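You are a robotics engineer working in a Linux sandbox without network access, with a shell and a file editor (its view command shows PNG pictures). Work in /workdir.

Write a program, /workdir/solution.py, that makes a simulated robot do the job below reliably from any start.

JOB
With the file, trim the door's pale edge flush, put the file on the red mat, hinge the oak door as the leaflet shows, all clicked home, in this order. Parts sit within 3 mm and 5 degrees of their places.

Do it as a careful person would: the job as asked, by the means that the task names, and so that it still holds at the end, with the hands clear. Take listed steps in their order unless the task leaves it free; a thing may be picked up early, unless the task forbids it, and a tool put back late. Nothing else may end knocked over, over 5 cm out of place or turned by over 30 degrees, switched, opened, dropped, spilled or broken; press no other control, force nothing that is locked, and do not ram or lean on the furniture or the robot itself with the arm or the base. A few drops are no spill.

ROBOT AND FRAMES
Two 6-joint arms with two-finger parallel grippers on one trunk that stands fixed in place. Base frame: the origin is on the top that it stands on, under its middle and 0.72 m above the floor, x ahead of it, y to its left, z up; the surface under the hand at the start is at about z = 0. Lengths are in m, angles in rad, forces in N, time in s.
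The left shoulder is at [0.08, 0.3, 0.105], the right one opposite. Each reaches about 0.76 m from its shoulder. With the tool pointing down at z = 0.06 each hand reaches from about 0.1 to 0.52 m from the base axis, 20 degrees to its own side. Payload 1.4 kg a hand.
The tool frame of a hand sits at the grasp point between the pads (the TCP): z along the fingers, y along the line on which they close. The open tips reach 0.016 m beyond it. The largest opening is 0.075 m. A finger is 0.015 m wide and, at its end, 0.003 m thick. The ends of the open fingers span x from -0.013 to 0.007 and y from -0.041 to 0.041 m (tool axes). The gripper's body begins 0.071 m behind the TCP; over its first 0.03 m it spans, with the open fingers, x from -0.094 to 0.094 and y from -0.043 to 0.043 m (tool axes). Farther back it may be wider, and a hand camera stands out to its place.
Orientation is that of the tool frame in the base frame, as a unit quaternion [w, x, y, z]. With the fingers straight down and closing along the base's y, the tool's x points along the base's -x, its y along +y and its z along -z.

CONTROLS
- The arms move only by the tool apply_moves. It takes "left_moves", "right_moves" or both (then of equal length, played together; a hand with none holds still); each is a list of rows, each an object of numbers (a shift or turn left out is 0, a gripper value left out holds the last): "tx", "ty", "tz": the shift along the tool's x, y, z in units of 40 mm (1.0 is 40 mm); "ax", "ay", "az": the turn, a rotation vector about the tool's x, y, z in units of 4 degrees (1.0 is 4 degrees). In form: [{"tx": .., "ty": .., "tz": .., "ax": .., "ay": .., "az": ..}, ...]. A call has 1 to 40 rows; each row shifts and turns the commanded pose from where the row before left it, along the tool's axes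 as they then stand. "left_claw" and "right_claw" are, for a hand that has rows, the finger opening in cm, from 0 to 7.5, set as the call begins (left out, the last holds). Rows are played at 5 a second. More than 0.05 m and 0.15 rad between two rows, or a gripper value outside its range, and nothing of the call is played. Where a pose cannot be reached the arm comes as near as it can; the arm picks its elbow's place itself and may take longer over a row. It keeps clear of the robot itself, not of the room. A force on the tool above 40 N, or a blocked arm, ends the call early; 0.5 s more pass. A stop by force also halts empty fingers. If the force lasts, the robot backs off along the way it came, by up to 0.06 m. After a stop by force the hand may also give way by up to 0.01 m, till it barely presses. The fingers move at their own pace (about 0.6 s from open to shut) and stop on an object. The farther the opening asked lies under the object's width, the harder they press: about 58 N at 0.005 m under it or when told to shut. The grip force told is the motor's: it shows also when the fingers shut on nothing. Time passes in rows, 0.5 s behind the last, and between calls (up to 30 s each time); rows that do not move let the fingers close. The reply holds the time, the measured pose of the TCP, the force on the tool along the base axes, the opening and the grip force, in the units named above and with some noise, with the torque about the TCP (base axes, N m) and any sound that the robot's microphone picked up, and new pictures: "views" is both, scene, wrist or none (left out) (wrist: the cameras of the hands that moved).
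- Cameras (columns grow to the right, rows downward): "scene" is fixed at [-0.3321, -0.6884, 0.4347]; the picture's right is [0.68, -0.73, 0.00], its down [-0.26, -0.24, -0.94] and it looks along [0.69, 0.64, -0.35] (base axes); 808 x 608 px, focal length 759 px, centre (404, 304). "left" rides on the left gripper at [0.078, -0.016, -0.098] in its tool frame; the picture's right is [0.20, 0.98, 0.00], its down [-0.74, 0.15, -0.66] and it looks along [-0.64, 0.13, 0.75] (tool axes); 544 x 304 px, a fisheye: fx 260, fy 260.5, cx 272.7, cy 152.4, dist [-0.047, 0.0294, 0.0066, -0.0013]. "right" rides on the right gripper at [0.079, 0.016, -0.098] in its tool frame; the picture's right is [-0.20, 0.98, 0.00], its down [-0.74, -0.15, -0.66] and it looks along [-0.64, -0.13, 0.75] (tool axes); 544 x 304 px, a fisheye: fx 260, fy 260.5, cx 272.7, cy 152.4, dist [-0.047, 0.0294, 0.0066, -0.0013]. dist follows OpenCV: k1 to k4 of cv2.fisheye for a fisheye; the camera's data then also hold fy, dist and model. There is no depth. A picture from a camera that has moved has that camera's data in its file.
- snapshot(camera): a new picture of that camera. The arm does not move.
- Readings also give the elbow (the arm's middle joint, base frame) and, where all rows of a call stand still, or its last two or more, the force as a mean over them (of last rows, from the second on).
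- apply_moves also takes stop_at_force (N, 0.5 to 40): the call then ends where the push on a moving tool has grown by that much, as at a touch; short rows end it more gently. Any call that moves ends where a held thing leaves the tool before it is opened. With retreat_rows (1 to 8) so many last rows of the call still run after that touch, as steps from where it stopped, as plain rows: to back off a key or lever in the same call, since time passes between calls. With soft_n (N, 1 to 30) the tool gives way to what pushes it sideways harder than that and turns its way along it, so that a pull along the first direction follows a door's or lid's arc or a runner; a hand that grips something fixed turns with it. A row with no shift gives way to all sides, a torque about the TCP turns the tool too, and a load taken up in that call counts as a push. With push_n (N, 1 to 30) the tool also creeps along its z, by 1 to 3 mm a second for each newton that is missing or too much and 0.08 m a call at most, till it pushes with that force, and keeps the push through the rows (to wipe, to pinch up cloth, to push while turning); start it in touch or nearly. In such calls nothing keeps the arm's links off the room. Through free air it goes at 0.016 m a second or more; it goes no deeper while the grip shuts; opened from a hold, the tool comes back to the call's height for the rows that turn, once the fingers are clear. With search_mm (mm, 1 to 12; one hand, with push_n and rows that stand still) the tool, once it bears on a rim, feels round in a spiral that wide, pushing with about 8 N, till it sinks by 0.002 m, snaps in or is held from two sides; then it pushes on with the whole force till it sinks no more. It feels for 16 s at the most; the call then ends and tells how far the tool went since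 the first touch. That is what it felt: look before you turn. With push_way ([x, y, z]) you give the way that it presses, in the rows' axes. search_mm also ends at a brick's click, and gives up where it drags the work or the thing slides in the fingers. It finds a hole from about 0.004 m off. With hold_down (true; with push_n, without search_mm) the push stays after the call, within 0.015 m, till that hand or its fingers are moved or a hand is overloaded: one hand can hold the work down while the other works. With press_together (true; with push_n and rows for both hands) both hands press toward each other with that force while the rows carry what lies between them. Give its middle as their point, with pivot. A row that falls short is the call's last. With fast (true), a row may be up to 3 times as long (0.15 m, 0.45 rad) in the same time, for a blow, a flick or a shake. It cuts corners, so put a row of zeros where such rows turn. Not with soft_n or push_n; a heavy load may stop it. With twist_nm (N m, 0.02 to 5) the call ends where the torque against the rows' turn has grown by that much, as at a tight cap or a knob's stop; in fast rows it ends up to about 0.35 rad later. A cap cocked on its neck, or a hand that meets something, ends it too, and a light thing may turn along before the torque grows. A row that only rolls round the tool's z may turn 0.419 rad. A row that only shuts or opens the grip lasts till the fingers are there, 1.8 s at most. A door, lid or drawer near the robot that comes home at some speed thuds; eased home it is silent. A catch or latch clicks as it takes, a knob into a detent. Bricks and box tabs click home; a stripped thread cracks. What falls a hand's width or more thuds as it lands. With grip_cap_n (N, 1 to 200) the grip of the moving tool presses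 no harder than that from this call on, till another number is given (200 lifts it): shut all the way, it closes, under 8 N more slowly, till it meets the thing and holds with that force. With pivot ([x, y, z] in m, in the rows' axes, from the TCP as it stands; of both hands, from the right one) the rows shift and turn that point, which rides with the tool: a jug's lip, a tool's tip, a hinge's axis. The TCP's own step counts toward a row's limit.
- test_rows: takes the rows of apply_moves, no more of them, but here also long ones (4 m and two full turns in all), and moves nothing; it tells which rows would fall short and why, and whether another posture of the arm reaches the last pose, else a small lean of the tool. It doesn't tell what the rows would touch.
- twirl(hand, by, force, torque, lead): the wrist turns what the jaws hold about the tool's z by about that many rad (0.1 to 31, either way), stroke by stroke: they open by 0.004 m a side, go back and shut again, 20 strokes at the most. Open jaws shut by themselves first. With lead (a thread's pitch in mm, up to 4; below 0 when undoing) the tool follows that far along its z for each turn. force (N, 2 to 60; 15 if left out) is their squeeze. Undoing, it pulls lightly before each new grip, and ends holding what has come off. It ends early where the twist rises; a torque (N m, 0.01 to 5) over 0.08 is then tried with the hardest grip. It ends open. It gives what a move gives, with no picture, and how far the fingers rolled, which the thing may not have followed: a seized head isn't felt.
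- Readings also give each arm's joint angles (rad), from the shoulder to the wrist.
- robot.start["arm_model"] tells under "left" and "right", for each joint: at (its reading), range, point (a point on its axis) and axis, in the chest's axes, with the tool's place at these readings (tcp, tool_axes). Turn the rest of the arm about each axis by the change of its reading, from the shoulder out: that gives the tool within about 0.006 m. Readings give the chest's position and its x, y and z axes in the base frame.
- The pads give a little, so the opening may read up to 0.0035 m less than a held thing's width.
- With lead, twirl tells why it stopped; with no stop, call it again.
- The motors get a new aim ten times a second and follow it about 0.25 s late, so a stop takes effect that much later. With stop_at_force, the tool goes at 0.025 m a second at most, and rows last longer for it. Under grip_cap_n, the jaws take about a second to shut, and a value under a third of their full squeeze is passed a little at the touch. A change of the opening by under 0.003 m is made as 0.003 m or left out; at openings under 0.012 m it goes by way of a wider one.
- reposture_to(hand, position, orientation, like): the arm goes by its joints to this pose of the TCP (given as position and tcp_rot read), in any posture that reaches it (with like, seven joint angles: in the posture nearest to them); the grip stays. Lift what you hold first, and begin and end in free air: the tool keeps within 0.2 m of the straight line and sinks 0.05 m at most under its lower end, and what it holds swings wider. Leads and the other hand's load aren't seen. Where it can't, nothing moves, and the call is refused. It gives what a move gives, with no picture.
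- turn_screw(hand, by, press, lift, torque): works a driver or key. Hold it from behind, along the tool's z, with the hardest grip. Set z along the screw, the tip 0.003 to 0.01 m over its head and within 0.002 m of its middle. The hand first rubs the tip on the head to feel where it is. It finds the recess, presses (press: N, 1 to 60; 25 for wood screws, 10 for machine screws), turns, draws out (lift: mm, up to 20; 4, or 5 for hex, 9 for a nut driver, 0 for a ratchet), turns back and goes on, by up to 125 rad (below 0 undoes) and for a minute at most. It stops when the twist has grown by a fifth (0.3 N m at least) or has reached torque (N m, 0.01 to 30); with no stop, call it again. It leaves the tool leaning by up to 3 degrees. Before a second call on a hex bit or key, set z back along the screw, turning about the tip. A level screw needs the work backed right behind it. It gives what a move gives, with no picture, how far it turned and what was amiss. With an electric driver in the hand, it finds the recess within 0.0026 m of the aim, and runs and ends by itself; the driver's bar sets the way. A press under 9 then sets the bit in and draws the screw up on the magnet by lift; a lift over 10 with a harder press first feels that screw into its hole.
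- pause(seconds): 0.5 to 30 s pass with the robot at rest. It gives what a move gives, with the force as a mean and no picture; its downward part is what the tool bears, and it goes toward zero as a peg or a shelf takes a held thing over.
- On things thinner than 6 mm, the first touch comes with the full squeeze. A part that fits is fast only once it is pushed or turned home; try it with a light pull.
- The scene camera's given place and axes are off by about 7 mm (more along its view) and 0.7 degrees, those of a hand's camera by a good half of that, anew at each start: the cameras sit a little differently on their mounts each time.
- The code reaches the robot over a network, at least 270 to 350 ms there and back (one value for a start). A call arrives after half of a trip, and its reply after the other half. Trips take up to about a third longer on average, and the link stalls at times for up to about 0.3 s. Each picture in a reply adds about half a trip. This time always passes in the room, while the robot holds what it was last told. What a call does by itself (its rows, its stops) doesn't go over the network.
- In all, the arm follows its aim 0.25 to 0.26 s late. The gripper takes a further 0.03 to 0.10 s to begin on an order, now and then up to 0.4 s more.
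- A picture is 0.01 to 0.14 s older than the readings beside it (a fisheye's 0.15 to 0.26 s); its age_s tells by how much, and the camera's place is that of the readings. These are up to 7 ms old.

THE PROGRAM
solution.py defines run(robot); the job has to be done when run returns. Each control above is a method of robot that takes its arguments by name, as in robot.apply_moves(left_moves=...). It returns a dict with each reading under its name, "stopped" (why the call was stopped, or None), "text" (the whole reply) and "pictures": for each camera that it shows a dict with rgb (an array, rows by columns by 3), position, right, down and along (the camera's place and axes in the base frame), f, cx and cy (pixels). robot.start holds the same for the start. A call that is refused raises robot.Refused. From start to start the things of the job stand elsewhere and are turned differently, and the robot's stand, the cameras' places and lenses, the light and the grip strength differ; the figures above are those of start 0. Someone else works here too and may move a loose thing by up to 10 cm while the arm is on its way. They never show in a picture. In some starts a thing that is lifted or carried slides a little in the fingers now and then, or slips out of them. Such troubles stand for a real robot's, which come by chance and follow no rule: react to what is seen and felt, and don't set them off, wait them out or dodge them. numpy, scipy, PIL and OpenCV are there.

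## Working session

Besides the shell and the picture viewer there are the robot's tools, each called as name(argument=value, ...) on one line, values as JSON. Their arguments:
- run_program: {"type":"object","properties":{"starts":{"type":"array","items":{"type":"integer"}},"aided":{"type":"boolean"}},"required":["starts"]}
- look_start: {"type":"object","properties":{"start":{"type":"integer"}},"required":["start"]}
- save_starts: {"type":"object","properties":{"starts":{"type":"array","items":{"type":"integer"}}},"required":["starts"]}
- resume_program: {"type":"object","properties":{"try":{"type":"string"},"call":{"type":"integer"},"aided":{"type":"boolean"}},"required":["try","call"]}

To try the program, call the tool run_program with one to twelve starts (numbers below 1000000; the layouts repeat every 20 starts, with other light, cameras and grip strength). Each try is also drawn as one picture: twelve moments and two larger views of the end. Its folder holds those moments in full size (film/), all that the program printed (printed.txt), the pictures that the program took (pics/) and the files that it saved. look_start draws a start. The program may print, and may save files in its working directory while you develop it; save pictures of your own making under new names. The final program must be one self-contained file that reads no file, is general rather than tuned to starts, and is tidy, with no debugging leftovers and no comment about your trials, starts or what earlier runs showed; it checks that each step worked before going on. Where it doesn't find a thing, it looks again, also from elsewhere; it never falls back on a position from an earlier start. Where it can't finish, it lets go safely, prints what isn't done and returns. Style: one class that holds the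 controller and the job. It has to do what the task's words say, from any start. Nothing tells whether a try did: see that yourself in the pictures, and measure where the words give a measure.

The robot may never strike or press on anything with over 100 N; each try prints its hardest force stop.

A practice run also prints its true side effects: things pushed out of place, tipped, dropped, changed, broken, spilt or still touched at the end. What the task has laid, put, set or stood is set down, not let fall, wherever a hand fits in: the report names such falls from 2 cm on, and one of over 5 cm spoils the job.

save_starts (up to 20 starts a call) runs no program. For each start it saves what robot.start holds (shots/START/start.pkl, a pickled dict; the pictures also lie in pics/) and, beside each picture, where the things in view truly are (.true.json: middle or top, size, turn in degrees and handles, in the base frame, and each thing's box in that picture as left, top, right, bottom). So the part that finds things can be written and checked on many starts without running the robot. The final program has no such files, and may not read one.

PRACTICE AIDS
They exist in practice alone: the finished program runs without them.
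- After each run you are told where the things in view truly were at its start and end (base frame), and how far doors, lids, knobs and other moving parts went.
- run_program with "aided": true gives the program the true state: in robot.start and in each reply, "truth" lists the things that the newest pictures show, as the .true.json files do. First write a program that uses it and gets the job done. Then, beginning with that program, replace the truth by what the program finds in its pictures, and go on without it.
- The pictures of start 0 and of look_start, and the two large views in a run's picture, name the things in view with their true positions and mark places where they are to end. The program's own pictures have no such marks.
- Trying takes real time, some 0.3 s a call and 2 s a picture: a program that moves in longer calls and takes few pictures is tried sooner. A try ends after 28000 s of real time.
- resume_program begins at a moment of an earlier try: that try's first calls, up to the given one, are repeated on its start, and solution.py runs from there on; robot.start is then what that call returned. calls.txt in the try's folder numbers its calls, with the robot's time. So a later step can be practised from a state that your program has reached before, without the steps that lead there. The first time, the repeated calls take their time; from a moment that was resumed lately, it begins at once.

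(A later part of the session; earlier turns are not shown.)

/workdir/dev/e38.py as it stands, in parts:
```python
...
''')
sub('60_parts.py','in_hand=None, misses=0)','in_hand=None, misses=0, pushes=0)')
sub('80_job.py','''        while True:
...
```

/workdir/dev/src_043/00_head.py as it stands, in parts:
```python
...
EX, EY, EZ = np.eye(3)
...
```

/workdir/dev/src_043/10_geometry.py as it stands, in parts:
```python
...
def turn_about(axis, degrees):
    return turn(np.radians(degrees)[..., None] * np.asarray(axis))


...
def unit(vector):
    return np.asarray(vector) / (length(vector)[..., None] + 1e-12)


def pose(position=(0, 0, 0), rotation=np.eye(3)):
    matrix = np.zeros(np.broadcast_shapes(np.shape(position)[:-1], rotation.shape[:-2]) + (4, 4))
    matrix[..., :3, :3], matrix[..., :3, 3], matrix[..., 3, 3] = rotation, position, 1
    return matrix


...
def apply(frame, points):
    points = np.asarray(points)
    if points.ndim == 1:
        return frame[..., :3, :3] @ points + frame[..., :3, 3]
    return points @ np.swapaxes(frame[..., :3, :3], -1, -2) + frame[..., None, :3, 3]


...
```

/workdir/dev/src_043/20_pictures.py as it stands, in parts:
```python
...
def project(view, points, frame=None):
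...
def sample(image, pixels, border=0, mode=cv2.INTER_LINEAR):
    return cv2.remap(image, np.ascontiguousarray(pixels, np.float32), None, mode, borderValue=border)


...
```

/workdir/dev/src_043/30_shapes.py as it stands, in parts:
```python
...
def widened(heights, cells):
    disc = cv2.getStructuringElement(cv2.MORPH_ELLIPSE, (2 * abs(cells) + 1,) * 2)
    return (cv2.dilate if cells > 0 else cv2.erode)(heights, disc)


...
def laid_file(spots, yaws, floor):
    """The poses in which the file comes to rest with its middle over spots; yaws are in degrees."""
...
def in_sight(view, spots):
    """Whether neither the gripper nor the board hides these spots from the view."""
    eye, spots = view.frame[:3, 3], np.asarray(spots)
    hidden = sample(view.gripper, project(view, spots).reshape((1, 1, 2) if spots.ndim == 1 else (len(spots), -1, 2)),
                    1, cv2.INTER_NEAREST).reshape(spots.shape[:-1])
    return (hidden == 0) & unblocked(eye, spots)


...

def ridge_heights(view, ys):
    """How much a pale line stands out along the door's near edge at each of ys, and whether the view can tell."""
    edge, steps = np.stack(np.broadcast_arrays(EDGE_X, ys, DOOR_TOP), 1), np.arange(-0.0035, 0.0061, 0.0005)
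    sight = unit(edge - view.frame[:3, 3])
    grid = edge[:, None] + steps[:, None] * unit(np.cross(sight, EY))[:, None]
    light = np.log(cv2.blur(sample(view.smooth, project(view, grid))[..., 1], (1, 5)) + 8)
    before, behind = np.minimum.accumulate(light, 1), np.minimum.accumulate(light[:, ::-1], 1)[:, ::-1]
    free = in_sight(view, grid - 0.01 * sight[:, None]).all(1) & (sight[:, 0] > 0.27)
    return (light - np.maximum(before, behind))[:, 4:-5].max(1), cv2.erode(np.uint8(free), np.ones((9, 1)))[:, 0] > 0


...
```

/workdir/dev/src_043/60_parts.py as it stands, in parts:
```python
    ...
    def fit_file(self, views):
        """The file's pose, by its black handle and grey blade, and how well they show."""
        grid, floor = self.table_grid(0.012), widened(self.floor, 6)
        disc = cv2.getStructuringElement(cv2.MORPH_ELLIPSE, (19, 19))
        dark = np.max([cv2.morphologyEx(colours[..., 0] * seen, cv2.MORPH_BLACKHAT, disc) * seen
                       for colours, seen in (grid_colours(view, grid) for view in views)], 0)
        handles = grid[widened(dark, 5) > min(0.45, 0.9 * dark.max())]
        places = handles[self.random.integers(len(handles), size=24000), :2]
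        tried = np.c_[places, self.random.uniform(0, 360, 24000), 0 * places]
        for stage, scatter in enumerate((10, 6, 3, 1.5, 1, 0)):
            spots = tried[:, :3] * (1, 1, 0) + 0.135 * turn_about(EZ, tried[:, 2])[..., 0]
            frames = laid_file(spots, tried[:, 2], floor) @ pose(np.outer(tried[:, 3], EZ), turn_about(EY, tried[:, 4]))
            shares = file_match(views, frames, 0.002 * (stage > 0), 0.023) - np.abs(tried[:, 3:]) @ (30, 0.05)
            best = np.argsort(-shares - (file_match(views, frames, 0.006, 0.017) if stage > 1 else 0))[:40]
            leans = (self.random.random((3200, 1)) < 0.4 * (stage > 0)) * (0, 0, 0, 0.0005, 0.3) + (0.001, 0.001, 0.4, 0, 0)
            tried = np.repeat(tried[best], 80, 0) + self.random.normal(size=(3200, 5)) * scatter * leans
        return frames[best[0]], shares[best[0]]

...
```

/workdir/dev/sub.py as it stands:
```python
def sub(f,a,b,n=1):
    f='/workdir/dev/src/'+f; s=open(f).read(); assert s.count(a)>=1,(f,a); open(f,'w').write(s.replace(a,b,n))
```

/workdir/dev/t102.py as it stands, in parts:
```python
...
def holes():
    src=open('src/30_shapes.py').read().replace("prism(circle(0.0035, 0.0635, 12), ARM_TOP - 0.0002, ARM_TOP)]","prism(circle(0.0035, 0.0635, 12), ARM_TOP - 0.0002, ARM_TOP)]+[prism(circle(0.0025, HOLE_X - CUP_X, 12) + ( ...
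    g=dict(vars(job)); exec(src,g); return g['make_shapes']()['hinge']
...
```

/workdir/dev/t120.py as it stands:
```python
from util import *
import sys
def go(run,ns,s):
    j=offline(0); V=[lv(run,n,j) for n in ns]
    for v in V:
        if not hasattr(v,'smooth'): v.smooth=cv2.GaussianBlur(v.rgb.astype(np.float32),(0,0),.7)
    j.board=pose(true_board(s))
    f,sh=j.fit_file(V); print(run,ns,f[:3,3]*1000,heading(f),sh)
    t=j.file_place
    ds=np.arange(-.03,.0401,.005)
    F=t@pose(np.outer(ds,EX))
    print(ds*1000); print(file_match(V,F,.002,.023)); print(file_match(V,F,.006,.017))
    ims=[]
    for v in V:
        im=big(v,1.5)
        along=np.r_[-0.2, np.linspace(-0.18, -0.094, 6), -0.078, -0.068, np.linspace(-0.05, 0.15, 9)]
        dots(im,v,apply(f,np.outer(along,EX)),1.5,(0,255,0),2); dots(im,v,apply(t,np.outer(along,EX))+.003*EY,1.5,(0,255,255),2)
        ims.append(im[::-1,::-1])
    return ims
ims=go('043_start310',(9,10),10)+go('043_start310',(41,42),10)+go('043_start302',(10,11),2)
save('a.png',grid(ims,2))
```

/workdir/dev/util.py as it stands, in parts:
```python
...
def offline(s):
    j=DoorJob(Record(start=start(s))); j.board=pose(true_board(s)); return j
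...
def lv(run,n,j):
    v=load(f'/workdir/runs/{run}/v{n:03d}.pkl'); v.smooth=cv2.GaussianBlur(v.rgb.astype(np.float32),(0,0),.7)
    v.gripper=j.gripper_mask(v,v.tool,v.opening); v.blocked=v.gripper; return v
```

View /workdir/pics/a.png

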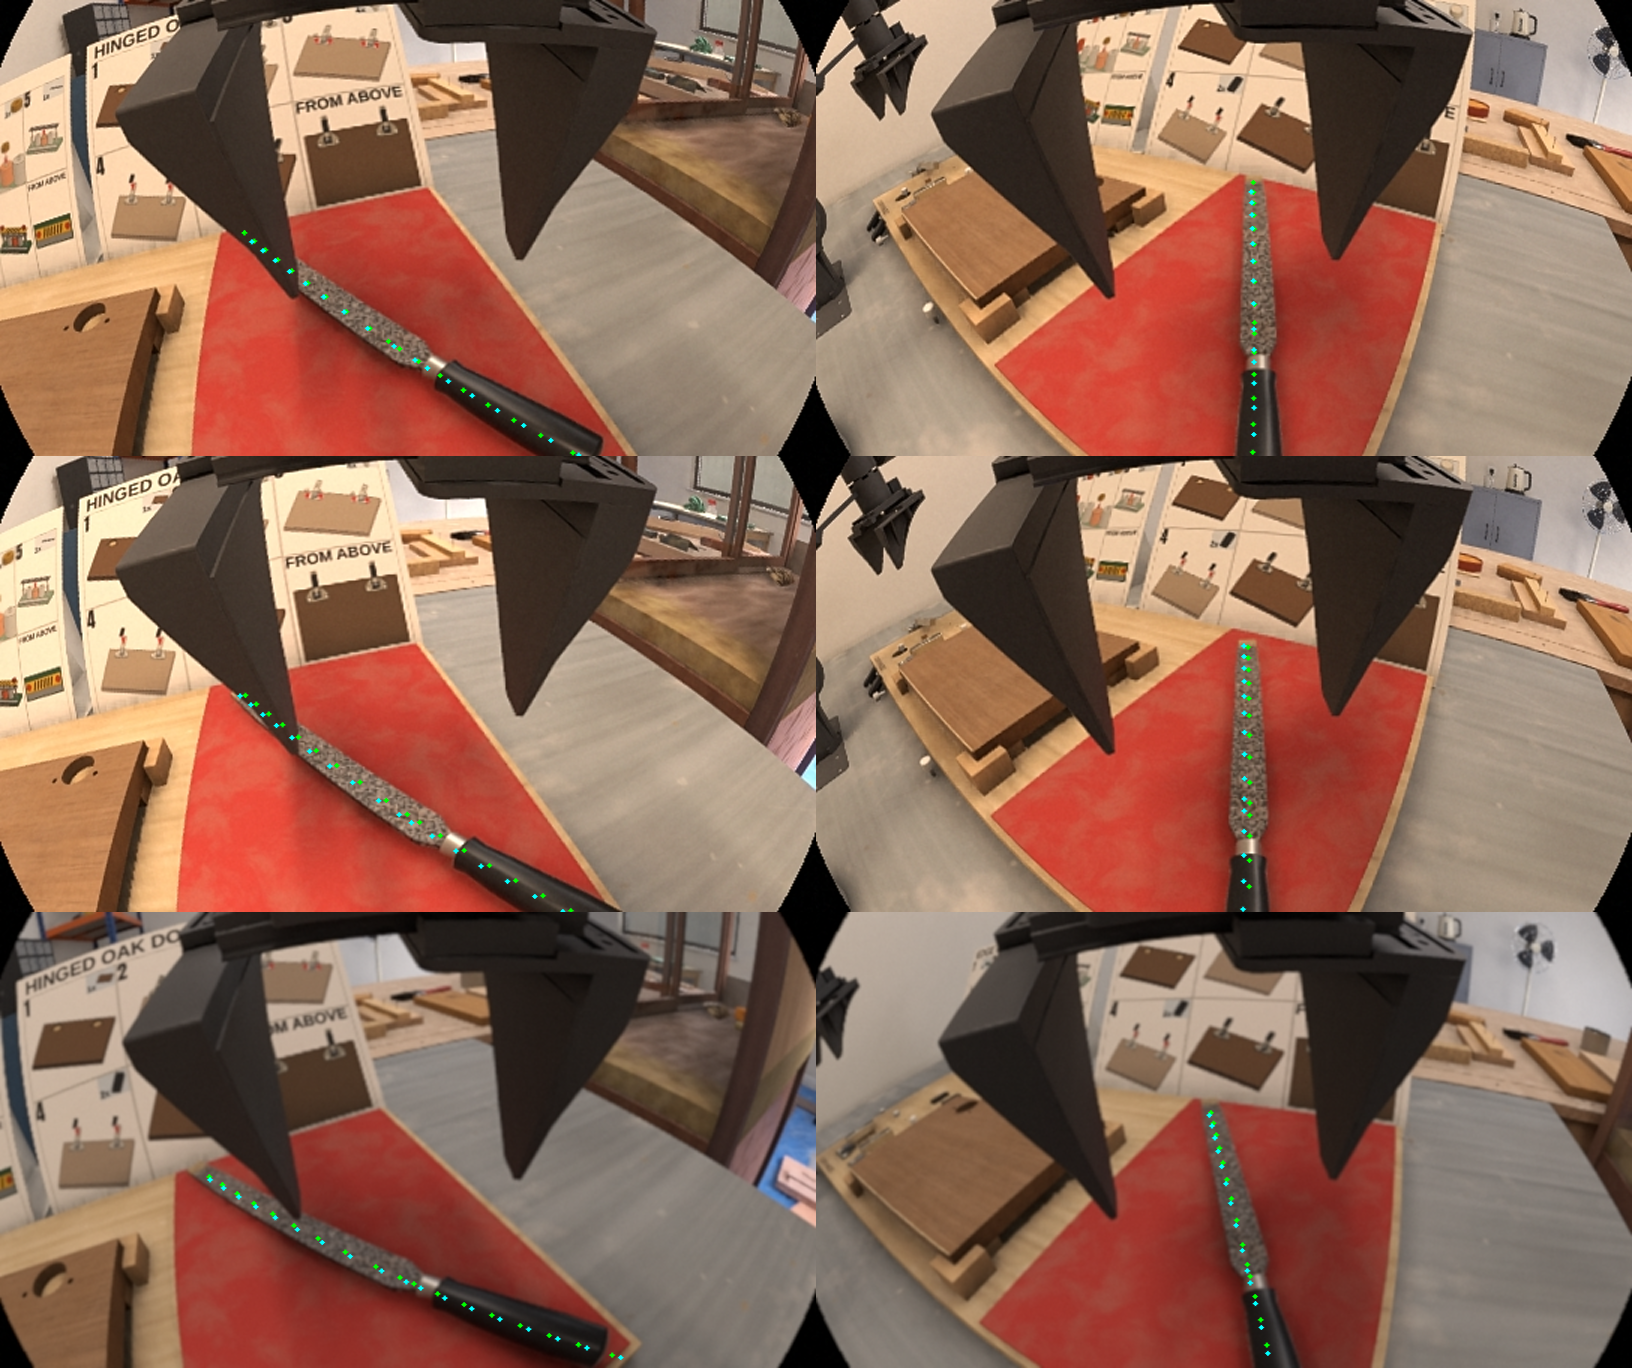

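```bash
cd /workdir/dev; python - <<'E'
from e20 import *
sub('src/30_shapes.py','''def ridge_heights(view, ys):''','''def handle_shift(views, frame):
    """How far beyond its place in frame the black handle ends at the bright ferrule; 0 if the views don't show that."""
    shifts, rises = np.arange(-0.055, 0.0551, 0.001), 0
    points = apply(frame, np.outer(shifts - 0.086, EX))
    for view in views:
        across = unit(np.cross(frame[:3, 0], points - view.frame[:3, 3]))
        skin = points[:, None] + (0.009 * np.cross(frame[:3, 0], across))[:, None] + np.outer((-0.003, 0, 0.003), across[55])
        light = np.log(sample(view.smooth, project(view, skin))[..., 0] + 12).mean(1)
        seen = np.convolve(in_sight(view, skin).all(1), np.ones(25), "same") == 25
        rises += seen * np.convolve(light, np.sign(np.arange(12, -13, -1)) / 12, "same").clip(0, None)
    return shifts[np.argmax(rises)] * (np.max(rises) > 0.35)


def ridge_heights(view, ys):''')
E
cat e20.py; sh build.sh; cat > t121.py <<'E'
from util import *
import glob,re,sys
j=offline(0); out=[]
for d in sorted(glob.glob('/workdir/runs/03[3-7]*')+glob.glob('/workdir/runs/04*')):
    try: T=open(d+'/trace.txt').read()
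    except: continue
    for m in re.finditer(r'v(\d+) examine file \[(.*?)\] t(\d+) h(-?\d+) share (\S+)',T):
        n=int(m[1]); run=d.split('/')[-1]
        try: V=[lv(run,k,j) for k in (n-1,n)]
        except Exception as e: continue
        t=[t for v in V for t in v.truth or [] if t['name'].endswith('file')]
        if not t or int(m[3])>4: continue
        t=t[-1]; c=np.array(t['centre'])-V[-1].origin
        f=pose(np.array(eval(m[2]))/1000,turn_about(EZ,float(m[4]))@turn_about(EY,float(m[3])*1.))
        f=laid_file(f[None,:3,3],np.array([float(m[4])]),widened(j.floor,6))[0]
        e0=(f[:3,3]-c)@f[:3,0]
        s=handle_shift(V,f); s1=[handle_shift([v],f) for v in V]
        out.append((e0,e0+s,e0+s1[0],e0+s1[1]))
        if abs(e0+s+.001)>.003 or abs(e0)>.006: print(run,n,m[5],np.round(np.array(out[-1])*1e3,1),np.array(s1)*1e3)
out=np.array(out)*1e3; print(len(out),out.mean(0),out.std(0),np.percentile(out,[1,10,50,90,99],axis=0))
E
OMP_NUM_THREADS=1 python t121.py
```

```text
from sub import sub
def between(f,a,b,new):
    f='/workdir/dev/src/'+f; s=open(f).read(); i=s.index(a); k=s.index(b,i); open(f,'w').write(s[:i]+new+s[k:])
if __name__=='__main__':
  sub('00_head.py','''four that readings miss (rad / N m), how far friction lets them trail their aim, and half the first one's play.''',
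  '''four that readings miss, under the arm's weight and under a push (rad / N m), how far friction lets them
# trail their aim, and half the first one's play.''')
  sub('00_head.py','''SAG = np.array([0.001, 0.0027, 0.014, 0.03])
''','''SAG = np.array([0.001, 0.0027, 0.014, 0.03])
GIVE = np.array([0.0007, 0.0002, 0.006, 0.0135])
''')
  sub('45_moves.py','strains = torques * np.r_[0, SAG, 0]','strains = torques * np.r_[0, GIVE, 0]')
  sub('50_sight.py','(by_joint * arm.strain).T / 4','(by_joint * arm.strain).T / 2')
  between('47_room.py','        draw_level(tall, circle(0.055)','    def gripper_points','''        draw_level(tall, circle(0.055), 0.5, inverse(self.board)[:2, 3])
        maps = [np.maximum(widened(np.maximum(self.floor, things), cells), widened(tall, more))
                for cells, more in ((1, 7), (4, 10), (12, 0))]
        return maps[:2] + [np.maximum(maps[2], feet)]

''')
  sub('47_room.py','things, tall = np.zeros_like(self.floor), np.zeros_like(self.floor)','things, tall, feet = np.zeros((3,) + MAP_SIZE, np.float32)')
  sub('47_room.py','''            draw_level(tall, circle(0.051), 0.3, self.foot(hand)[:2])
''','''            draw_level(tall, circle(0.051), 0.3, self.foot(hand)[:2])
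            draw_level(feet, rectangle(-0.045, 0.045, 0.113), 0.075, self.foot(hand)[:2])
''')
  sub('47_room.py','''        for stations in ((here, there), (here, middle, there), (here, out, middle, back, there)):
''','''        wide = self.solve(hand, shifted(np.array([self.tool(hand), target]), (0.07, 0, 0.035)))
        for stations in ((here, there), (here, *wide, there), (here, middle, there), (here, wide[0], middle, there),
                         (here, middle, wide[1], there), (here, out, middle, back, there)):
''')
  sub('30_shapes.py','''def filing_contact(yaw):
    """The point of the blade, just beyond the fingers, that bears on the door's edge."""
    ahead = 0.006 + (0.004 + 0.003 * np.abs(np.sin(np.radians(yaw)))) / np.cos(np.radians(yaw))''','''def filing_contact(yaw):
    """The point of the blade, just beyond the fingers, that bears on the door's edge."""
    ahead = 0.006 + 0.0045 / np.cos(np.radians(yaw))''')
  sub('30_shapes.py','''    """The file with its tip a little raised, on the edge at y or as near to that as it can go without running off."""
    last = DOOR_HALF[1] - 0.022
    edge = np.stack(np.broadcast_arrays(EDGE_X, np.sign(yaw) * np.minimum(np.sign(yaw) * y, last), DOOR_TOP), -1)
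''','''    """The file with its tip a little raised, on the edge at y or as near to that as it can go without running off.

    At the door's corner it keeps farther back, so that the fingers do not catch on that.
    """
    y = np.sign(yaw) * np.minimum(np.sign(yaw) * y, DOOR_HALF[1] - 0.022)
    edge = np.stack(np.broadcast_arrays(EDGE_X - 0.003 * (np.sign(yaw) * y < -0.12), y, DOOR_TOP), -1)
''')
  sub('80_job.py','np.arange(-47.5, 76, 5), (0, 0.01, 0.02, 0.03), ends)','np.arange(-27.5, 76, 5), (0, 0.01, 0.02, 0.03), ends)')
  sub('80_job.py',''' + np.abs(yaws - 50) / 80 + 300 * short
''',''' + 300 * short
        costs += np.abs(yaws - 45) / 80 + (np.clip(yaws - 52, 0, None) / 15) ** 2
''')
  between('80_job.py','        shares = np.tile(','    def find_file','''        shares, pulls = np.array([(0, 1 / 3, 2 / 3, 1, 1, 1, 2 / 3, 1 / 3, 0, 0), (1, 1, 1, 1, 0.7, -1, -1, -1, -1, -0.7)])
        contact, stroke = apply(file.in_hand, filing_contact(heading(first))), last[:3, 3] - first[:3, 3]
        start, pull, sound = first @ inverse(file.in_hand), 2.6, True
        self.move("right", start, step=0.008)
        for trips in [1, 1, 1] + [3] * round(0.24 / length(stroke)):
            tools = shifted(start, np.outer(np.tile(shares, trips), stroke))
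            forces = np.outer(np.tile(pulls, trips), pull * EY) + (0.6, 0, -6.5)
            sound = self.press("right", contact, tools, forces) and self.holds("right")
            miss = self.held_pose("right")[:3, 3] - first[:3, 3]
            self.note("stroked", first, pull)
            if not sound or abs(miss[2]) > 0.007:
                self.shunned.append(("right", start))
                sound = False
                break
            start, pull = shifted(start, -0.6 * miss[0] * EX), np.clip(pull + 100 * miss[1], 1.5, 4)
        if self.holds("right"):
            self.move("right", shifted(self.tool("right"), 0.012 * EZ), step=0.01)
        return sound

''')Traceback (most recent call last):
  File "<stdin>", line 2, in <module>
  File "/workdir/dev/sub.py", line 2, in sub
    f='/workdir/dev/src/'+f; s=open(f).read(); assert s.count(a)>=1,(f,a); open(f,'w').write(s.replace(a,b,n))
                               ~~~~^^^
FileNotFoundError: [Errno 2] No such file or directory: '/workdir/dev/src/src/30_shapes.py'
Traceback (most recent call last):
  File "/workdir/dev/t121.py", line 17, in <module>
    s=handle_shift(V,f); s1=[handle_shift([v],f) for v in V]
      ^^^^^^^^^^^^
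NameError: name 'handle_shift' is not defined
```

```bash
cd /workdir/dev; python - <<'E'
from e20 import *
sub('30_shapes.py','''def ridge_heights(view, ys):''','''def handle_shift(views, frame):
    """How far beyond its place in frame the black handle ends at the bright ferrule; 0 if the views don't show that."""
    shifts, rises = np.arange(-0.055, 0.0551, 0.001), 0
    points = apply(frame, np.outer(shifts - 0.086, EX))
    for view in views:
        across = unit(np.cross(frame[:3, 0], frame[:3, 3] - view.frame[:3, 3]))
        skin = points[:, None] + 0.009 * np.cross(frame[:3, 0], across) + np.outer((-0.003, 0, 0.003), across)
        light = np.log(sample(view.smooth, project(view, skin))[..., 0] + 12).mean(1)
        seen = np.convolve(in_sight(view, skin).all(1), np.ones(25), "same") == 25
        rises += seen * np.convolve(light, np.sign(np.arange(12, -13, -1)) / 12, "same").clip(0, None)
    return shifts[np.argmax(rises)] * (np.max(rises) > 0.35)


def ridge_heights(view, ys):''')
E
sh build.sh; OMP_NUM_THREADS=1 python t121.py
```

```text
033_start190 10 0.68 [23.8 -4.2 -4.2 -4.2] [-28. -28.]
033_start190 13 0.97 [ 2.7 -4.3 -4.3 -4.3] [-7. -7.]
033_start190 25 0.74 [ 7.3 -4.7 -4.7 -4.7] [-12. -12.]
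036_start206 11 0.96 [-3. -4. -3. -4.] [ 0. -1.]
036_start215 11 0.96 [-0.3 -4.3 -3.3 -4.3] [-3. -4.]
036_start216 45 0.96 [-4.3 -4.3 -4.3 -4.3] [0. 0.]
036_start218 52 0.91 [-5.3 -4.3 -3.3 -5.3] [2. 0.]
036_start218 59 0.90 [-5.2 -4.2 -3.2 -4.2] [2. 1.]
036_start218 104 0.92 [-4.8 -4.8 -3.8 -5.8] [ 1. -1.]
036_start230 11 0.67 [23.8 -4.2 -4.2 -4.2] [-28. -28.]
036_start230 49 0.76 [23.8 -4.2 -4.2 -4.2] [-28. -28.]
037_start170 43 0.98 [ 3.6 -4.4 -4.4 -4.4] [-8. -8.]
037_start170 58 0.90 [-0. -4. -4. -4.] [-4. -4.]
037_start170 66 0.96 [-1.4 -4.4 -4.4 -4.4] [-3. -3.]
037_start170 154 0.96 [-1.8 -4.8 -4.8 -4.8] [-3. -3.]
037_start215 45 0.95 [ 1. -4. -3. -4.] [-4. -5.]
037_start244 43 0.96 [-5.4 -4.4 -4.4 -4.4] [1. 1.]
037_start244 116 0.98 [-4.4 -4.4 -4.4 -4.4] [0. 0.]
037_start251 115 0.95 [-4.4 -4.4 -2.4 -5.4] [ 2. -1.]
037_start253 41 0.90 [-0.3 -4.3 -2.3 -5.3] [-2. -5.]
043_start302 11 0.73 [ 6.8 -3.2 -3.2 -4.2] [-10. -11.]
043_start304 43 0.97 [-3.1 -4.1 -3.1 -4.1] [ 0. -1.]
043_start304 121 0.97 [-4. -4. -3. -4.] [1. 0.]
043_start305 46 0.99 [ 2.2 -4.8 -4.8 -4.8] [-7. -7.]
043_start306 11 0.84 [ 1.9 -4.1 -3.1 -4.1] [-5. -6.]
043_start310 10 0.75 [23.8 -4.2 -4.2 -4.2] [-28. -28.]
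043_start310 35 0.52 [23.8 -3.2 -3.2 -4.2] [-27. -28.]
043_start310 42 0.52 [23.7 -3.3 -2.3 -4.3] [-26. -28.]
043_start310 45 0.58 [23.8 -4.2 -3.2 -4.2] [-27. -28.]
043_start310 52 0.52 [24.5 -3.5 -2.5 -3.5] [-27. -28.]
043_start310 55 0.58 [23.3 -3.7 -2.7 -3.7] [-26. -27.]
043_start310 62 0.52 [24.5 -3.5 -2.5 -3.5] [-27. -28.]
043_start310 65 0.52 [24.5 -3.5 -1.5 -4.5] [-26. -29.]
043_start310 72 0.52 [24.1 -2.9 -1.9 -3.9] [-26. -28.]
043_start310 75 0.51 [23.7 -3.3 -2.3 -4.3] [-26. -28.]
043_start310 83 0.52 [25. -3. -2. -4.] [-27. -29.]
043_start310 86 0.58 [23.8 -3.2 -3.2 -3.2] [-27. -27.]
043_start310 93 0.52 [24.5 -3.5 -2.5 -3.5] [-27. -28.]
043_start310 96 0.58 [23.8 -3.2 -3.2 -4.2] [-27. -28.]
043_start310 114 0.45 [22.2 -0.8 -0.8 -0.8] [-23. -23.]
043_start310 117 0.44 [22.2 -1.8 -1.8 -0.8] [-24. -23.]
043_start310 120 0.45 [22. -2. -2. -1.] [-24. -23.]
043_start310 127 0.52 [23.6 -3.4 -2.4 -4.4] [-26. -28.]
043_start310 130 0.59 [22.9 -4.1 -3.1 -4.1] [-26. -27.]
043_start312 11 0.94 [-3. -4. -3. -5.] [ 0. -2.]
043_start313 111 0.90 [-4.4 -4.4 -3.4 -5.4] [ 1. -1.]
152 [ 2.42 -3.51 -2.71 -4.2 ] [9.15 0.59 0.93 0.73] [[-5.24 -4.77 -4.78 -5.39]
 [-4.68 -4.23 -4.01 -4.91]
 [-0.53 -3.48 -2.67 -4.26]
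 [23.66 -2.8  -1.68 -3.48]
 [24.52 -1.91 -0.81 -0.91]]
```

```bash
cd /workdir/dev; python - <<'E'
from e20 import *
sub('30_shapes.py','np.outer(shifts - 0.086, EX))','np.outer(shifts - 0.0885, EX))')
sub('60_parts.py','''        return frames[best[0]], shares[best[0]]''','''        return frames[best[0]] @ pose(handle_shift(views, frames[best[0]]) * EX), shares[best[0]]''')
E
sh build.sh; OMP_NUM_THREADS=1 python t120.py | grep start; python t103.py 043 | cut -c1-250
```

```text
043_start310 (9, 10) [  -1.93 -304.04   29.33] 29.452270120186153 0.7505879194206663
043_start310 (41, 42) [ -22.81 -319.32   29.37] 29.649175396003233 0.5200112887223561
043_start302 (10, 11) [  -1.82 -304.6    28.88] 29.613306383375065 0.7233979101975758
300 hl4:grbse hr16:grbs hl-4:grbs pl20:gTrbsp!p pl16:gTrrbsp!p pl6:ge pl-40:gTrrrbse pl8:gsp! pl4:ge pr46:ge pl-48:gTrrbse pl8:e pl8:gsp!p cl32:grbse cr12:gs!p cl8:grbsp!pe
301 hl24:grbs hl-4:grbs pl20:gTrbs!p pl16:gTrrbs!p pl4:gTrbs!p pl13:e pl-2:e pr36:ge pl-48:gTrrrbse pl8:gsp!p cl32:grbs! cl8:grbsp!pe
302 hl16:grbs hl8:grrbs pl12:gTr5bspppspppt!p pl8:gTrbs!p pl4:gTrbsp!p pl4:gTrrbsp!p cl20:grbsp!p cl12:grbsp!pe
304 hl20:grbs hl8:grbs pl20:gTrbsp!p pl12:gTrbspppspppt!p pl6:ge pl-40:gTr5bse pl8:gsp!p pl-10:gXe pl-48:gXe pl-8:ge pl48:gTrrbse pl8:e pl8:gsp!p cl28:grrbs!p cl12:grbs!pe
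305 hl16:grbs hl8:grbs pl12:gTr6bs!p pl12:gTrrbs!p pl0:gTrbsp!p pl-4:ge pl44:gTr4bse pl8:e pl8:gsp!p cl20:grbsp!p cl12:grrbsp!pe
306 hl20:grbs hl8:grbs pl20:gTrbsp!p pl12:gTrbs!p pl0:gTrrbsp!p pl0:gTrbsp!p cl28:grbsp!p cl12:grbsp!pe
310 
311 hr28:grbs hl16:grbs pr32:gTrrrbse pr8:gs!p pl28:gTrrbs!p pl12:gTrbs!p pl-22:ge pl44:gTrrbse pl12:gsp!p cl4:ge cr12:grbsp!p cl20:grbs!pe
312 hl36:grbs hl-4:grbse hl16:grbs pl28:gTr5bs!p pl20:gTrbsp!p pl8:gTr4bs!p pl8:gTr4bs!p cl40:grbse cr16:gsp!p cl12:grbsp!pe
313 hl32:grbs hl4:grbs pr20:ee pl24:gTr5bsp!p pl-24:gTr4bs!p pl6:ge pl-40:gTrrbse pl8:gsp!p pl-6:ge pl44:gTrrbse pl8:e pl8:gspppsppptp!p cl40:grbse cr16:gs!p cl12:grbsp!pe
315 hl20:grrbs hl8:grbs pl20:gTr4bs!p pl16:gTrrbs!p pl6:e pl-18:e pl-6:ge pr-40:gTrrbse pl8:gspppsppptte pl8:e pl8:gee pl-48:gTr5Trrbse pl8:e pl8:gs!p pl6:ge pl-40:gTrrrbse pl8:gsp!p cl28:grrrbsp!p cl12:grbsp!pe
318 hl36:grbs hl8:grbs pl28:gTrrrbs!p pl20:gTr4bs!p pl8:gTrbs!p pl-2:ge pl44:gTrrbse pl12:gsp!p cl44:grbse cr12:gsp!p cl16:grbsp!pe
pin in 15 ['0.06', '0.08', '0.10', '0.11', '0.14', '0.15', '0.15', '0.15', '0.15', '0.16', '0.16', '0.16', '0.18', '0.21', '0.26']
pin out 12 ['0.05', '0.09', '0.11', '0.23', '0.27', '0.27', '0.29', '0.33', '0.46', '0.50', '0.57', '0.69']
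```

```bash
cd /workdir; grep -v "stroked\|  rub\|stretch\|creep" runs/043_start315/trace.txt | awk '$1>=225 && $1<=350' | cut -c1-190; echo; grep -v "stroked\|  rub\|stretch\|creep" runs/043_start304/trace.txt | grep -n -B3 -A22 "p-10 " | cut -c1-190 | head -60
```

```text
227 v81 examine pin [-243, 365, 6] t90 h-1 share 0.57 err [-0.2, -0.4, -0.2] t91 y-91.0
227 PLAN pin [-243, 365, 6] t90 h179 c 7.9 left g13/0.0 y-1 p-18 s-0 -> [-90, 90, 57] t90 h180 y-135 p-18 s-0 stage
229 v82 hover pin [-243, 365, 6] t90 h179 share 0.36 err [-0.2, 0.1, -0.2] t91 y-91.0 moved [-0.1, 0.5, 0.0, 0.0, 0.0, 0.0]
230 !!  left hand out of reach, approached as far as the arm can: row 3 (row 3: the arm would meet the robot's body; short by 0.008 m and 0.0 rad)
235 v84 examine pin [-243, 364, 6] t90 h133 share 0.56 err [-0.2, -0.6, 0.5] t91 y-91.0
235 PLAN pin [-243, 364, 6] t90 h-92 c 9.0 left g13/0.4 y-2 p-6 s-15 -> [-90, 90, 57] t90 h180 y-135 p-6 s-0 stage
237 v85 hover pin [-244, 365, 6] t90 h-92 share 0.34 err [-0.7, -0.3, 0.5] t91 y-91.0 moved [-0.5, 0.2, 0.0, 0.0, 0.0, 0.0]
242  shut miss [0.8, 0.4, 0.2, 0.3, 0.1, -0.2] w 0.0116
251 v88 examine pin [-93, 89, 57] t90 h-137 share 0.44 err [0.2, -0.7, 0.6] t91 y135.0
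251 PLAN pin [-93, 89, 57] t90 h-137 c 3.1 right g13/0.4 y43 p50 s0 -> [18, 61, 53] t0 h165 y165 p-40 s0 final
253 v89 hover pin [-93, 89, 57] t90 h-137 share 0.36 err [0.3, 0.0, 0.6] t91 y135.0 moved [0.1, 0.7, 0.0, -0.0, 0.0, 0.0]
256  shut miss [1.2, 1.9, 1.1, 0.4, -0.1, -0.0] w 0.0116
258    yaw 0.085 -0.5 0.284
260 v91   touch [0.6, 1.0, 1.3] agree 0.87 err [0.9, -1.2, 0.9] t1 y-99.0
263    back [ 0.89 -1.15 -0.47]
264 v92   shake drift [-0.5, 0.2, 0.3] seen [-0.8, 0.9, 0.3, 0.1, -0.1, -0.1] agree 0.90 err [1.2, -2.1, -0.4] t2 y-99.0
269 v94 examine pin [16, 62, 62] t0 h-173 share 0.26 err [-0.7, -0.9, -0.5] t3 y-100.0
269 PLAN pin [18, 61, 61] t0 h-60 c 0.5 left g13/0.0 y-60 p8 s0 -> [18, 61, 53] t0 h-60 y-60 p8 s0 final
271 v95 hover pin [17, 62, 61] t0 h-60 share 0.20 err [-0.3, -0.8, -1.1] t3 y-100.0 moved [-1.3, 1.2, 0.0, 0.0, 0.0, 0.0]
276  shut miss [-0.7, -0.1, 0.1, 0.0, 0.1, 0.2] w 0.0112
277 v96   shake drift [-1.8, 0.7, -0.4] seen [-1.6, 1.1, 0.3, 0.1, 0.5, 0.1] agree 0.93 err [-0.6, -0.9, -0.8] t4 y-100.0
278    push 18 [0.0, 0.2, 0.0] F [-1.2, -0.6, 17.5]
279    push 22 [-0.5, -0.1, -0.1] F [-0.4, 0.9, 20.7]
280    push 26 [-0.9, 0.3, -1.0] F [-0.1, 0.3, 25.0]
282 v97   shake drift [-0.9, 1.4, -0.0] seen [-1.0, 1.2, -0.4, 0.3, 0.3, -0.0] agree 0.94 err [-1.0, -0.8, -0.9] t4 y-101.0
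283    push 18 [-0.2, -0.1, -0.4] F [1.0, -1.0, 18.6]
284    push 22 [-0.4, -0.0, -0.5] F [0.3, 0.6, 20.1]
285    push 26 [-1.2, 0.7, -1.7] F [-0.1, 0.1, 25.3]
294    tap [-4.83  2.57 -8.67]
299    tap [-6.1   1.88 -8.07]
302 v101 examine pin [11, 68, 56] t90 h87 share 0.06 err [-36.0, 35.2, -0.9] t91 y-139.0
302 PLAN pin [18, 61, 56] t0 h-60 c 0.5 left g13/0.0 y-60 p8 s0 -> [18, 61, 53] t0 h-60 y-60 p8 s0 final
303 v102 hover pin [15, 64, 56] t0 h-60 share -0.09 err [-32.4, 29.6, -2.1] t91 y-139.0 moved [-3.4, 2.6, 0.0, 0.0, 0.0, 0.0]
305 v104 examine pin [12, 71, 54] t90 h-86 share 0.08 err [-35.4, 37.9, -2.8] t91 y-139.0
305 PLAN pin [18, 61, 56] t0 h-60 c 0.5 left g13/0.0 y-60 p8 s0 -> [18, 61, 53] t0 h-60 y-60 p8 s0 final
306 v105 hover pin [14, 63, 56] t0 h-60 share -0.07 err [-32.7, 29.4, -2.1] t91 y-139.0 moved [-3.7, 2.4, 0.0, 0.0, 0.0, 0.0]
311  shut miss [-0.9, -0.6, -0.2, -0.3, 0.3, 0.1] w 0.0
316 v107 examine pin [11, 68, 55] t90 h89 share 0.09 err [-35.9, 35.6, -2.5] t91 y-139.0
321 v112 examine pin [45, 34, 57] t90 h131 share 0.45 err [-0.8, -1.2, -0.4] t91 y-139.0
321 PLAN pin [45, 34, 57] t90 h131 c 2.9 left g13/0.4 y-49 p42 s-0 -> [18, 109, 53] t0 h75 y75 p-48 s0 final
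322 v113 hover pin [45, 34, 57] t90 h131 share 0.11 err [-1.1, -1.2, -0.4] t91 y-139.0 moved [-0.3, 0.0, 0.0, 0.0, 0.0, 0.0]
327  shut miss [-0.3, 0.2, -0.6, 0.1, 0.1, 0.1] w 0.0112
329    yaw 0.085 1.5 0.23
331 v115   touch [-0.9, 2.3, -3.6] agree 0.86 err [-1.0, -1.6, -1.0] t2 y-13.0
338    yaw 0.085 0.0 0.25
340 v117   touch [0.7, 1.5, 2.7] agree 0.90 err [-0.8, -1.2, 2.3] t1 y-12.0
343    back [-0.12  0.77 -0.58]
344 v118   shake drift [0.4, 0.3, -0.3] seen [0.4, -0.3, -1.2, 0.3, -0.3, -0.5] agree 0.92 err [0.4, -1.3, -0.8] t2 y-13.0
349 v120 examine pin [18, 109, 60] t0 h79 share 0.26 err [-1.5, -1.1, -0.8] t2 y-13.0
349 PLAN pin [18, 109, 60] t0 h-30 c 0.4 left g13/0.0 y-30 p8 s0 -> [18, 109, 53] t0 h-30 y-30 p8 s0 final
350 v121 hover pin [18, 109, 60] t0 h-30 share 0.03 err [-1.0, -0.9, -0.8] t2 y-13.0 moved [-0.0, 0.1, 0.0, 0.0, 0.0, 0.0]

75-251    push 18 [-0.1, 0.1, -2.1] F [-0.8, -0.1, 14.6]
76-252 !!  heard: snap
77-252    push 22 [0.0, 0.1, -5.9] F [-0.5, 0.9, 17.9]
78:256 PLAN pin [-232, 223, 6] t90 h108 c 8.4 left g13/0.4 y18 p-10 s15 -> [-45, 385, 24] t90 h75 y120 p-10 s-0 stage
79-257 v87 hover pin [-232, 222, 6] t90 h108 share 0.38 err [0.3, -1.1, -0.2] t91 y108.0 moved [-0.1, -0.4, 0.0, -0.0, 0.0, 0.0]
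80-262  shut miss [0.4, -1.2, 0.6, -0.1, 0.0, -0.2] w 0.0115
81-264 !! stopped in row 17 (left hand): the held thing left the tool; the commanded pose is now the measured one
82-272 v92 examine pin [-43, 273, 25] t90 h-83 share 0.46 err [-0.6, -0.4, 0.4] t91 y-172.0
83-272 PLAN pin [-43, 273, 25] t90 h-83 c 3.7 left g13/0.4 y-83 p42 s-0 -> [18, 109, 53] t0 h75 y75 p-48 s0 final
84-274 v93 hover pin [-42, 274, 25] t90 h-83 share 0.10 err [-0.3, 1.3, 0.4] t91 y-172.0 moved [0.3, 1.6, 0.0, 0.0, 0.0, 0.0]
85-278  shut miss [-1.3, 0.6, -0.6, -0.2, 0.2, 0.4] w 0.0113
86-280 !! stopped in row 23 (left hand): the held thing left the tool; the commanded pose is now the measured one
87-288 v98 examine pin [-70, 162, 25] t90 h148 share 0.34 err [0.5, -0.2, 0.2] t91 y-120.0
88-288 PLAN pin [-70, 162, 25] t90 h-32 c 11.5 left g15/5.5 y98 p-8 s-0 -> [-45, 385, 24] t90 h75 y70 p-8 s0 stage
89-289 v99 hover pin [-70, 162, 25] t90 h-32 share 0.28 err [1.0, -0.2, 0.2] t91 y-120.0 moved [0.5, 0.0, 0.0, -0.0, -0.0, 0.0]
90-292  shut miss [0.7, 0.8, -0.8, -0.2, -0.1, -0.2] w 0.0132
91-301 v102 examine pin [-45, 388, 25] t90 h93 share 0.46 err [0.4, -0.8, 0.9] t91 y-176.0
92-301 PLAN pin [-45, 388, 25] t90 h-87 c 3.7 left g13/0.4 y93 p-42 s0 -> [18, 109, 53] t0 h-30 y-30 p48 s0 final
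93-302 v103 hover pin [-45, 388, 25] t90 h-87 share 0.33 err [0.5, -1.0, 0.9] t91 y-176.0 moved [0.1, -0.2, 0.0, 0.0, 0.0, 0.0]
94-306  shut miss [-1.4, -1.9, 0.4, -0.4, 0.4, 0.2] w 0.0114
95-310 v105   touch [-0.6, 3.3, -1.6] agree 0.93 err [-0.2, -0.4, 1.0] t2 y31.0
96-313    back [ 0.51  0.71 -0.07]
97-314 v106   shake drift [-0.1, -0.5, -0.4] seen [-0.2, -0.3, -0.2, 0.1, 0.0, -0.1] agree 0.95 err [-1.2, -0.3, 3.0] t1 y31.0
98-319 v108 examine pin [19, 108, 58] t0 h-125 share 0.26 err [-0.4, -0.5, -1.2] t1 y30.0
99-319 PLAN pin [18, 109, 58] t0 h-30 c 0.4 left g13/0.0 y-30 p8 s0 -> [18, 109, 53] t0 h-30 y-30 p8 s0 final
100-320 v109 hover pin [17, 111, 58] t0 h-30 share 0.05 err [-1.9, 2.4, -1.2] t1 y30.0 moved [-0.9, 2.4, 0.0, 0.0, 0.0, 0.0]
```

```bash
cd /workdir; cat solution.py; diff solution.py dev/full.py && echo same; python -W ignore dev/mock.py 036_start234 hinge 1 2>&1 | tail -3
```

```text
import sys, os; sys.path.insert(0,'/workdir/dev')
from exp import *
def run(robot):
    j=Exp(robot); j.go(j.run,1000,4500)
same
CAPPED
 end call 251 real 45 wait 0 cpu 52
```

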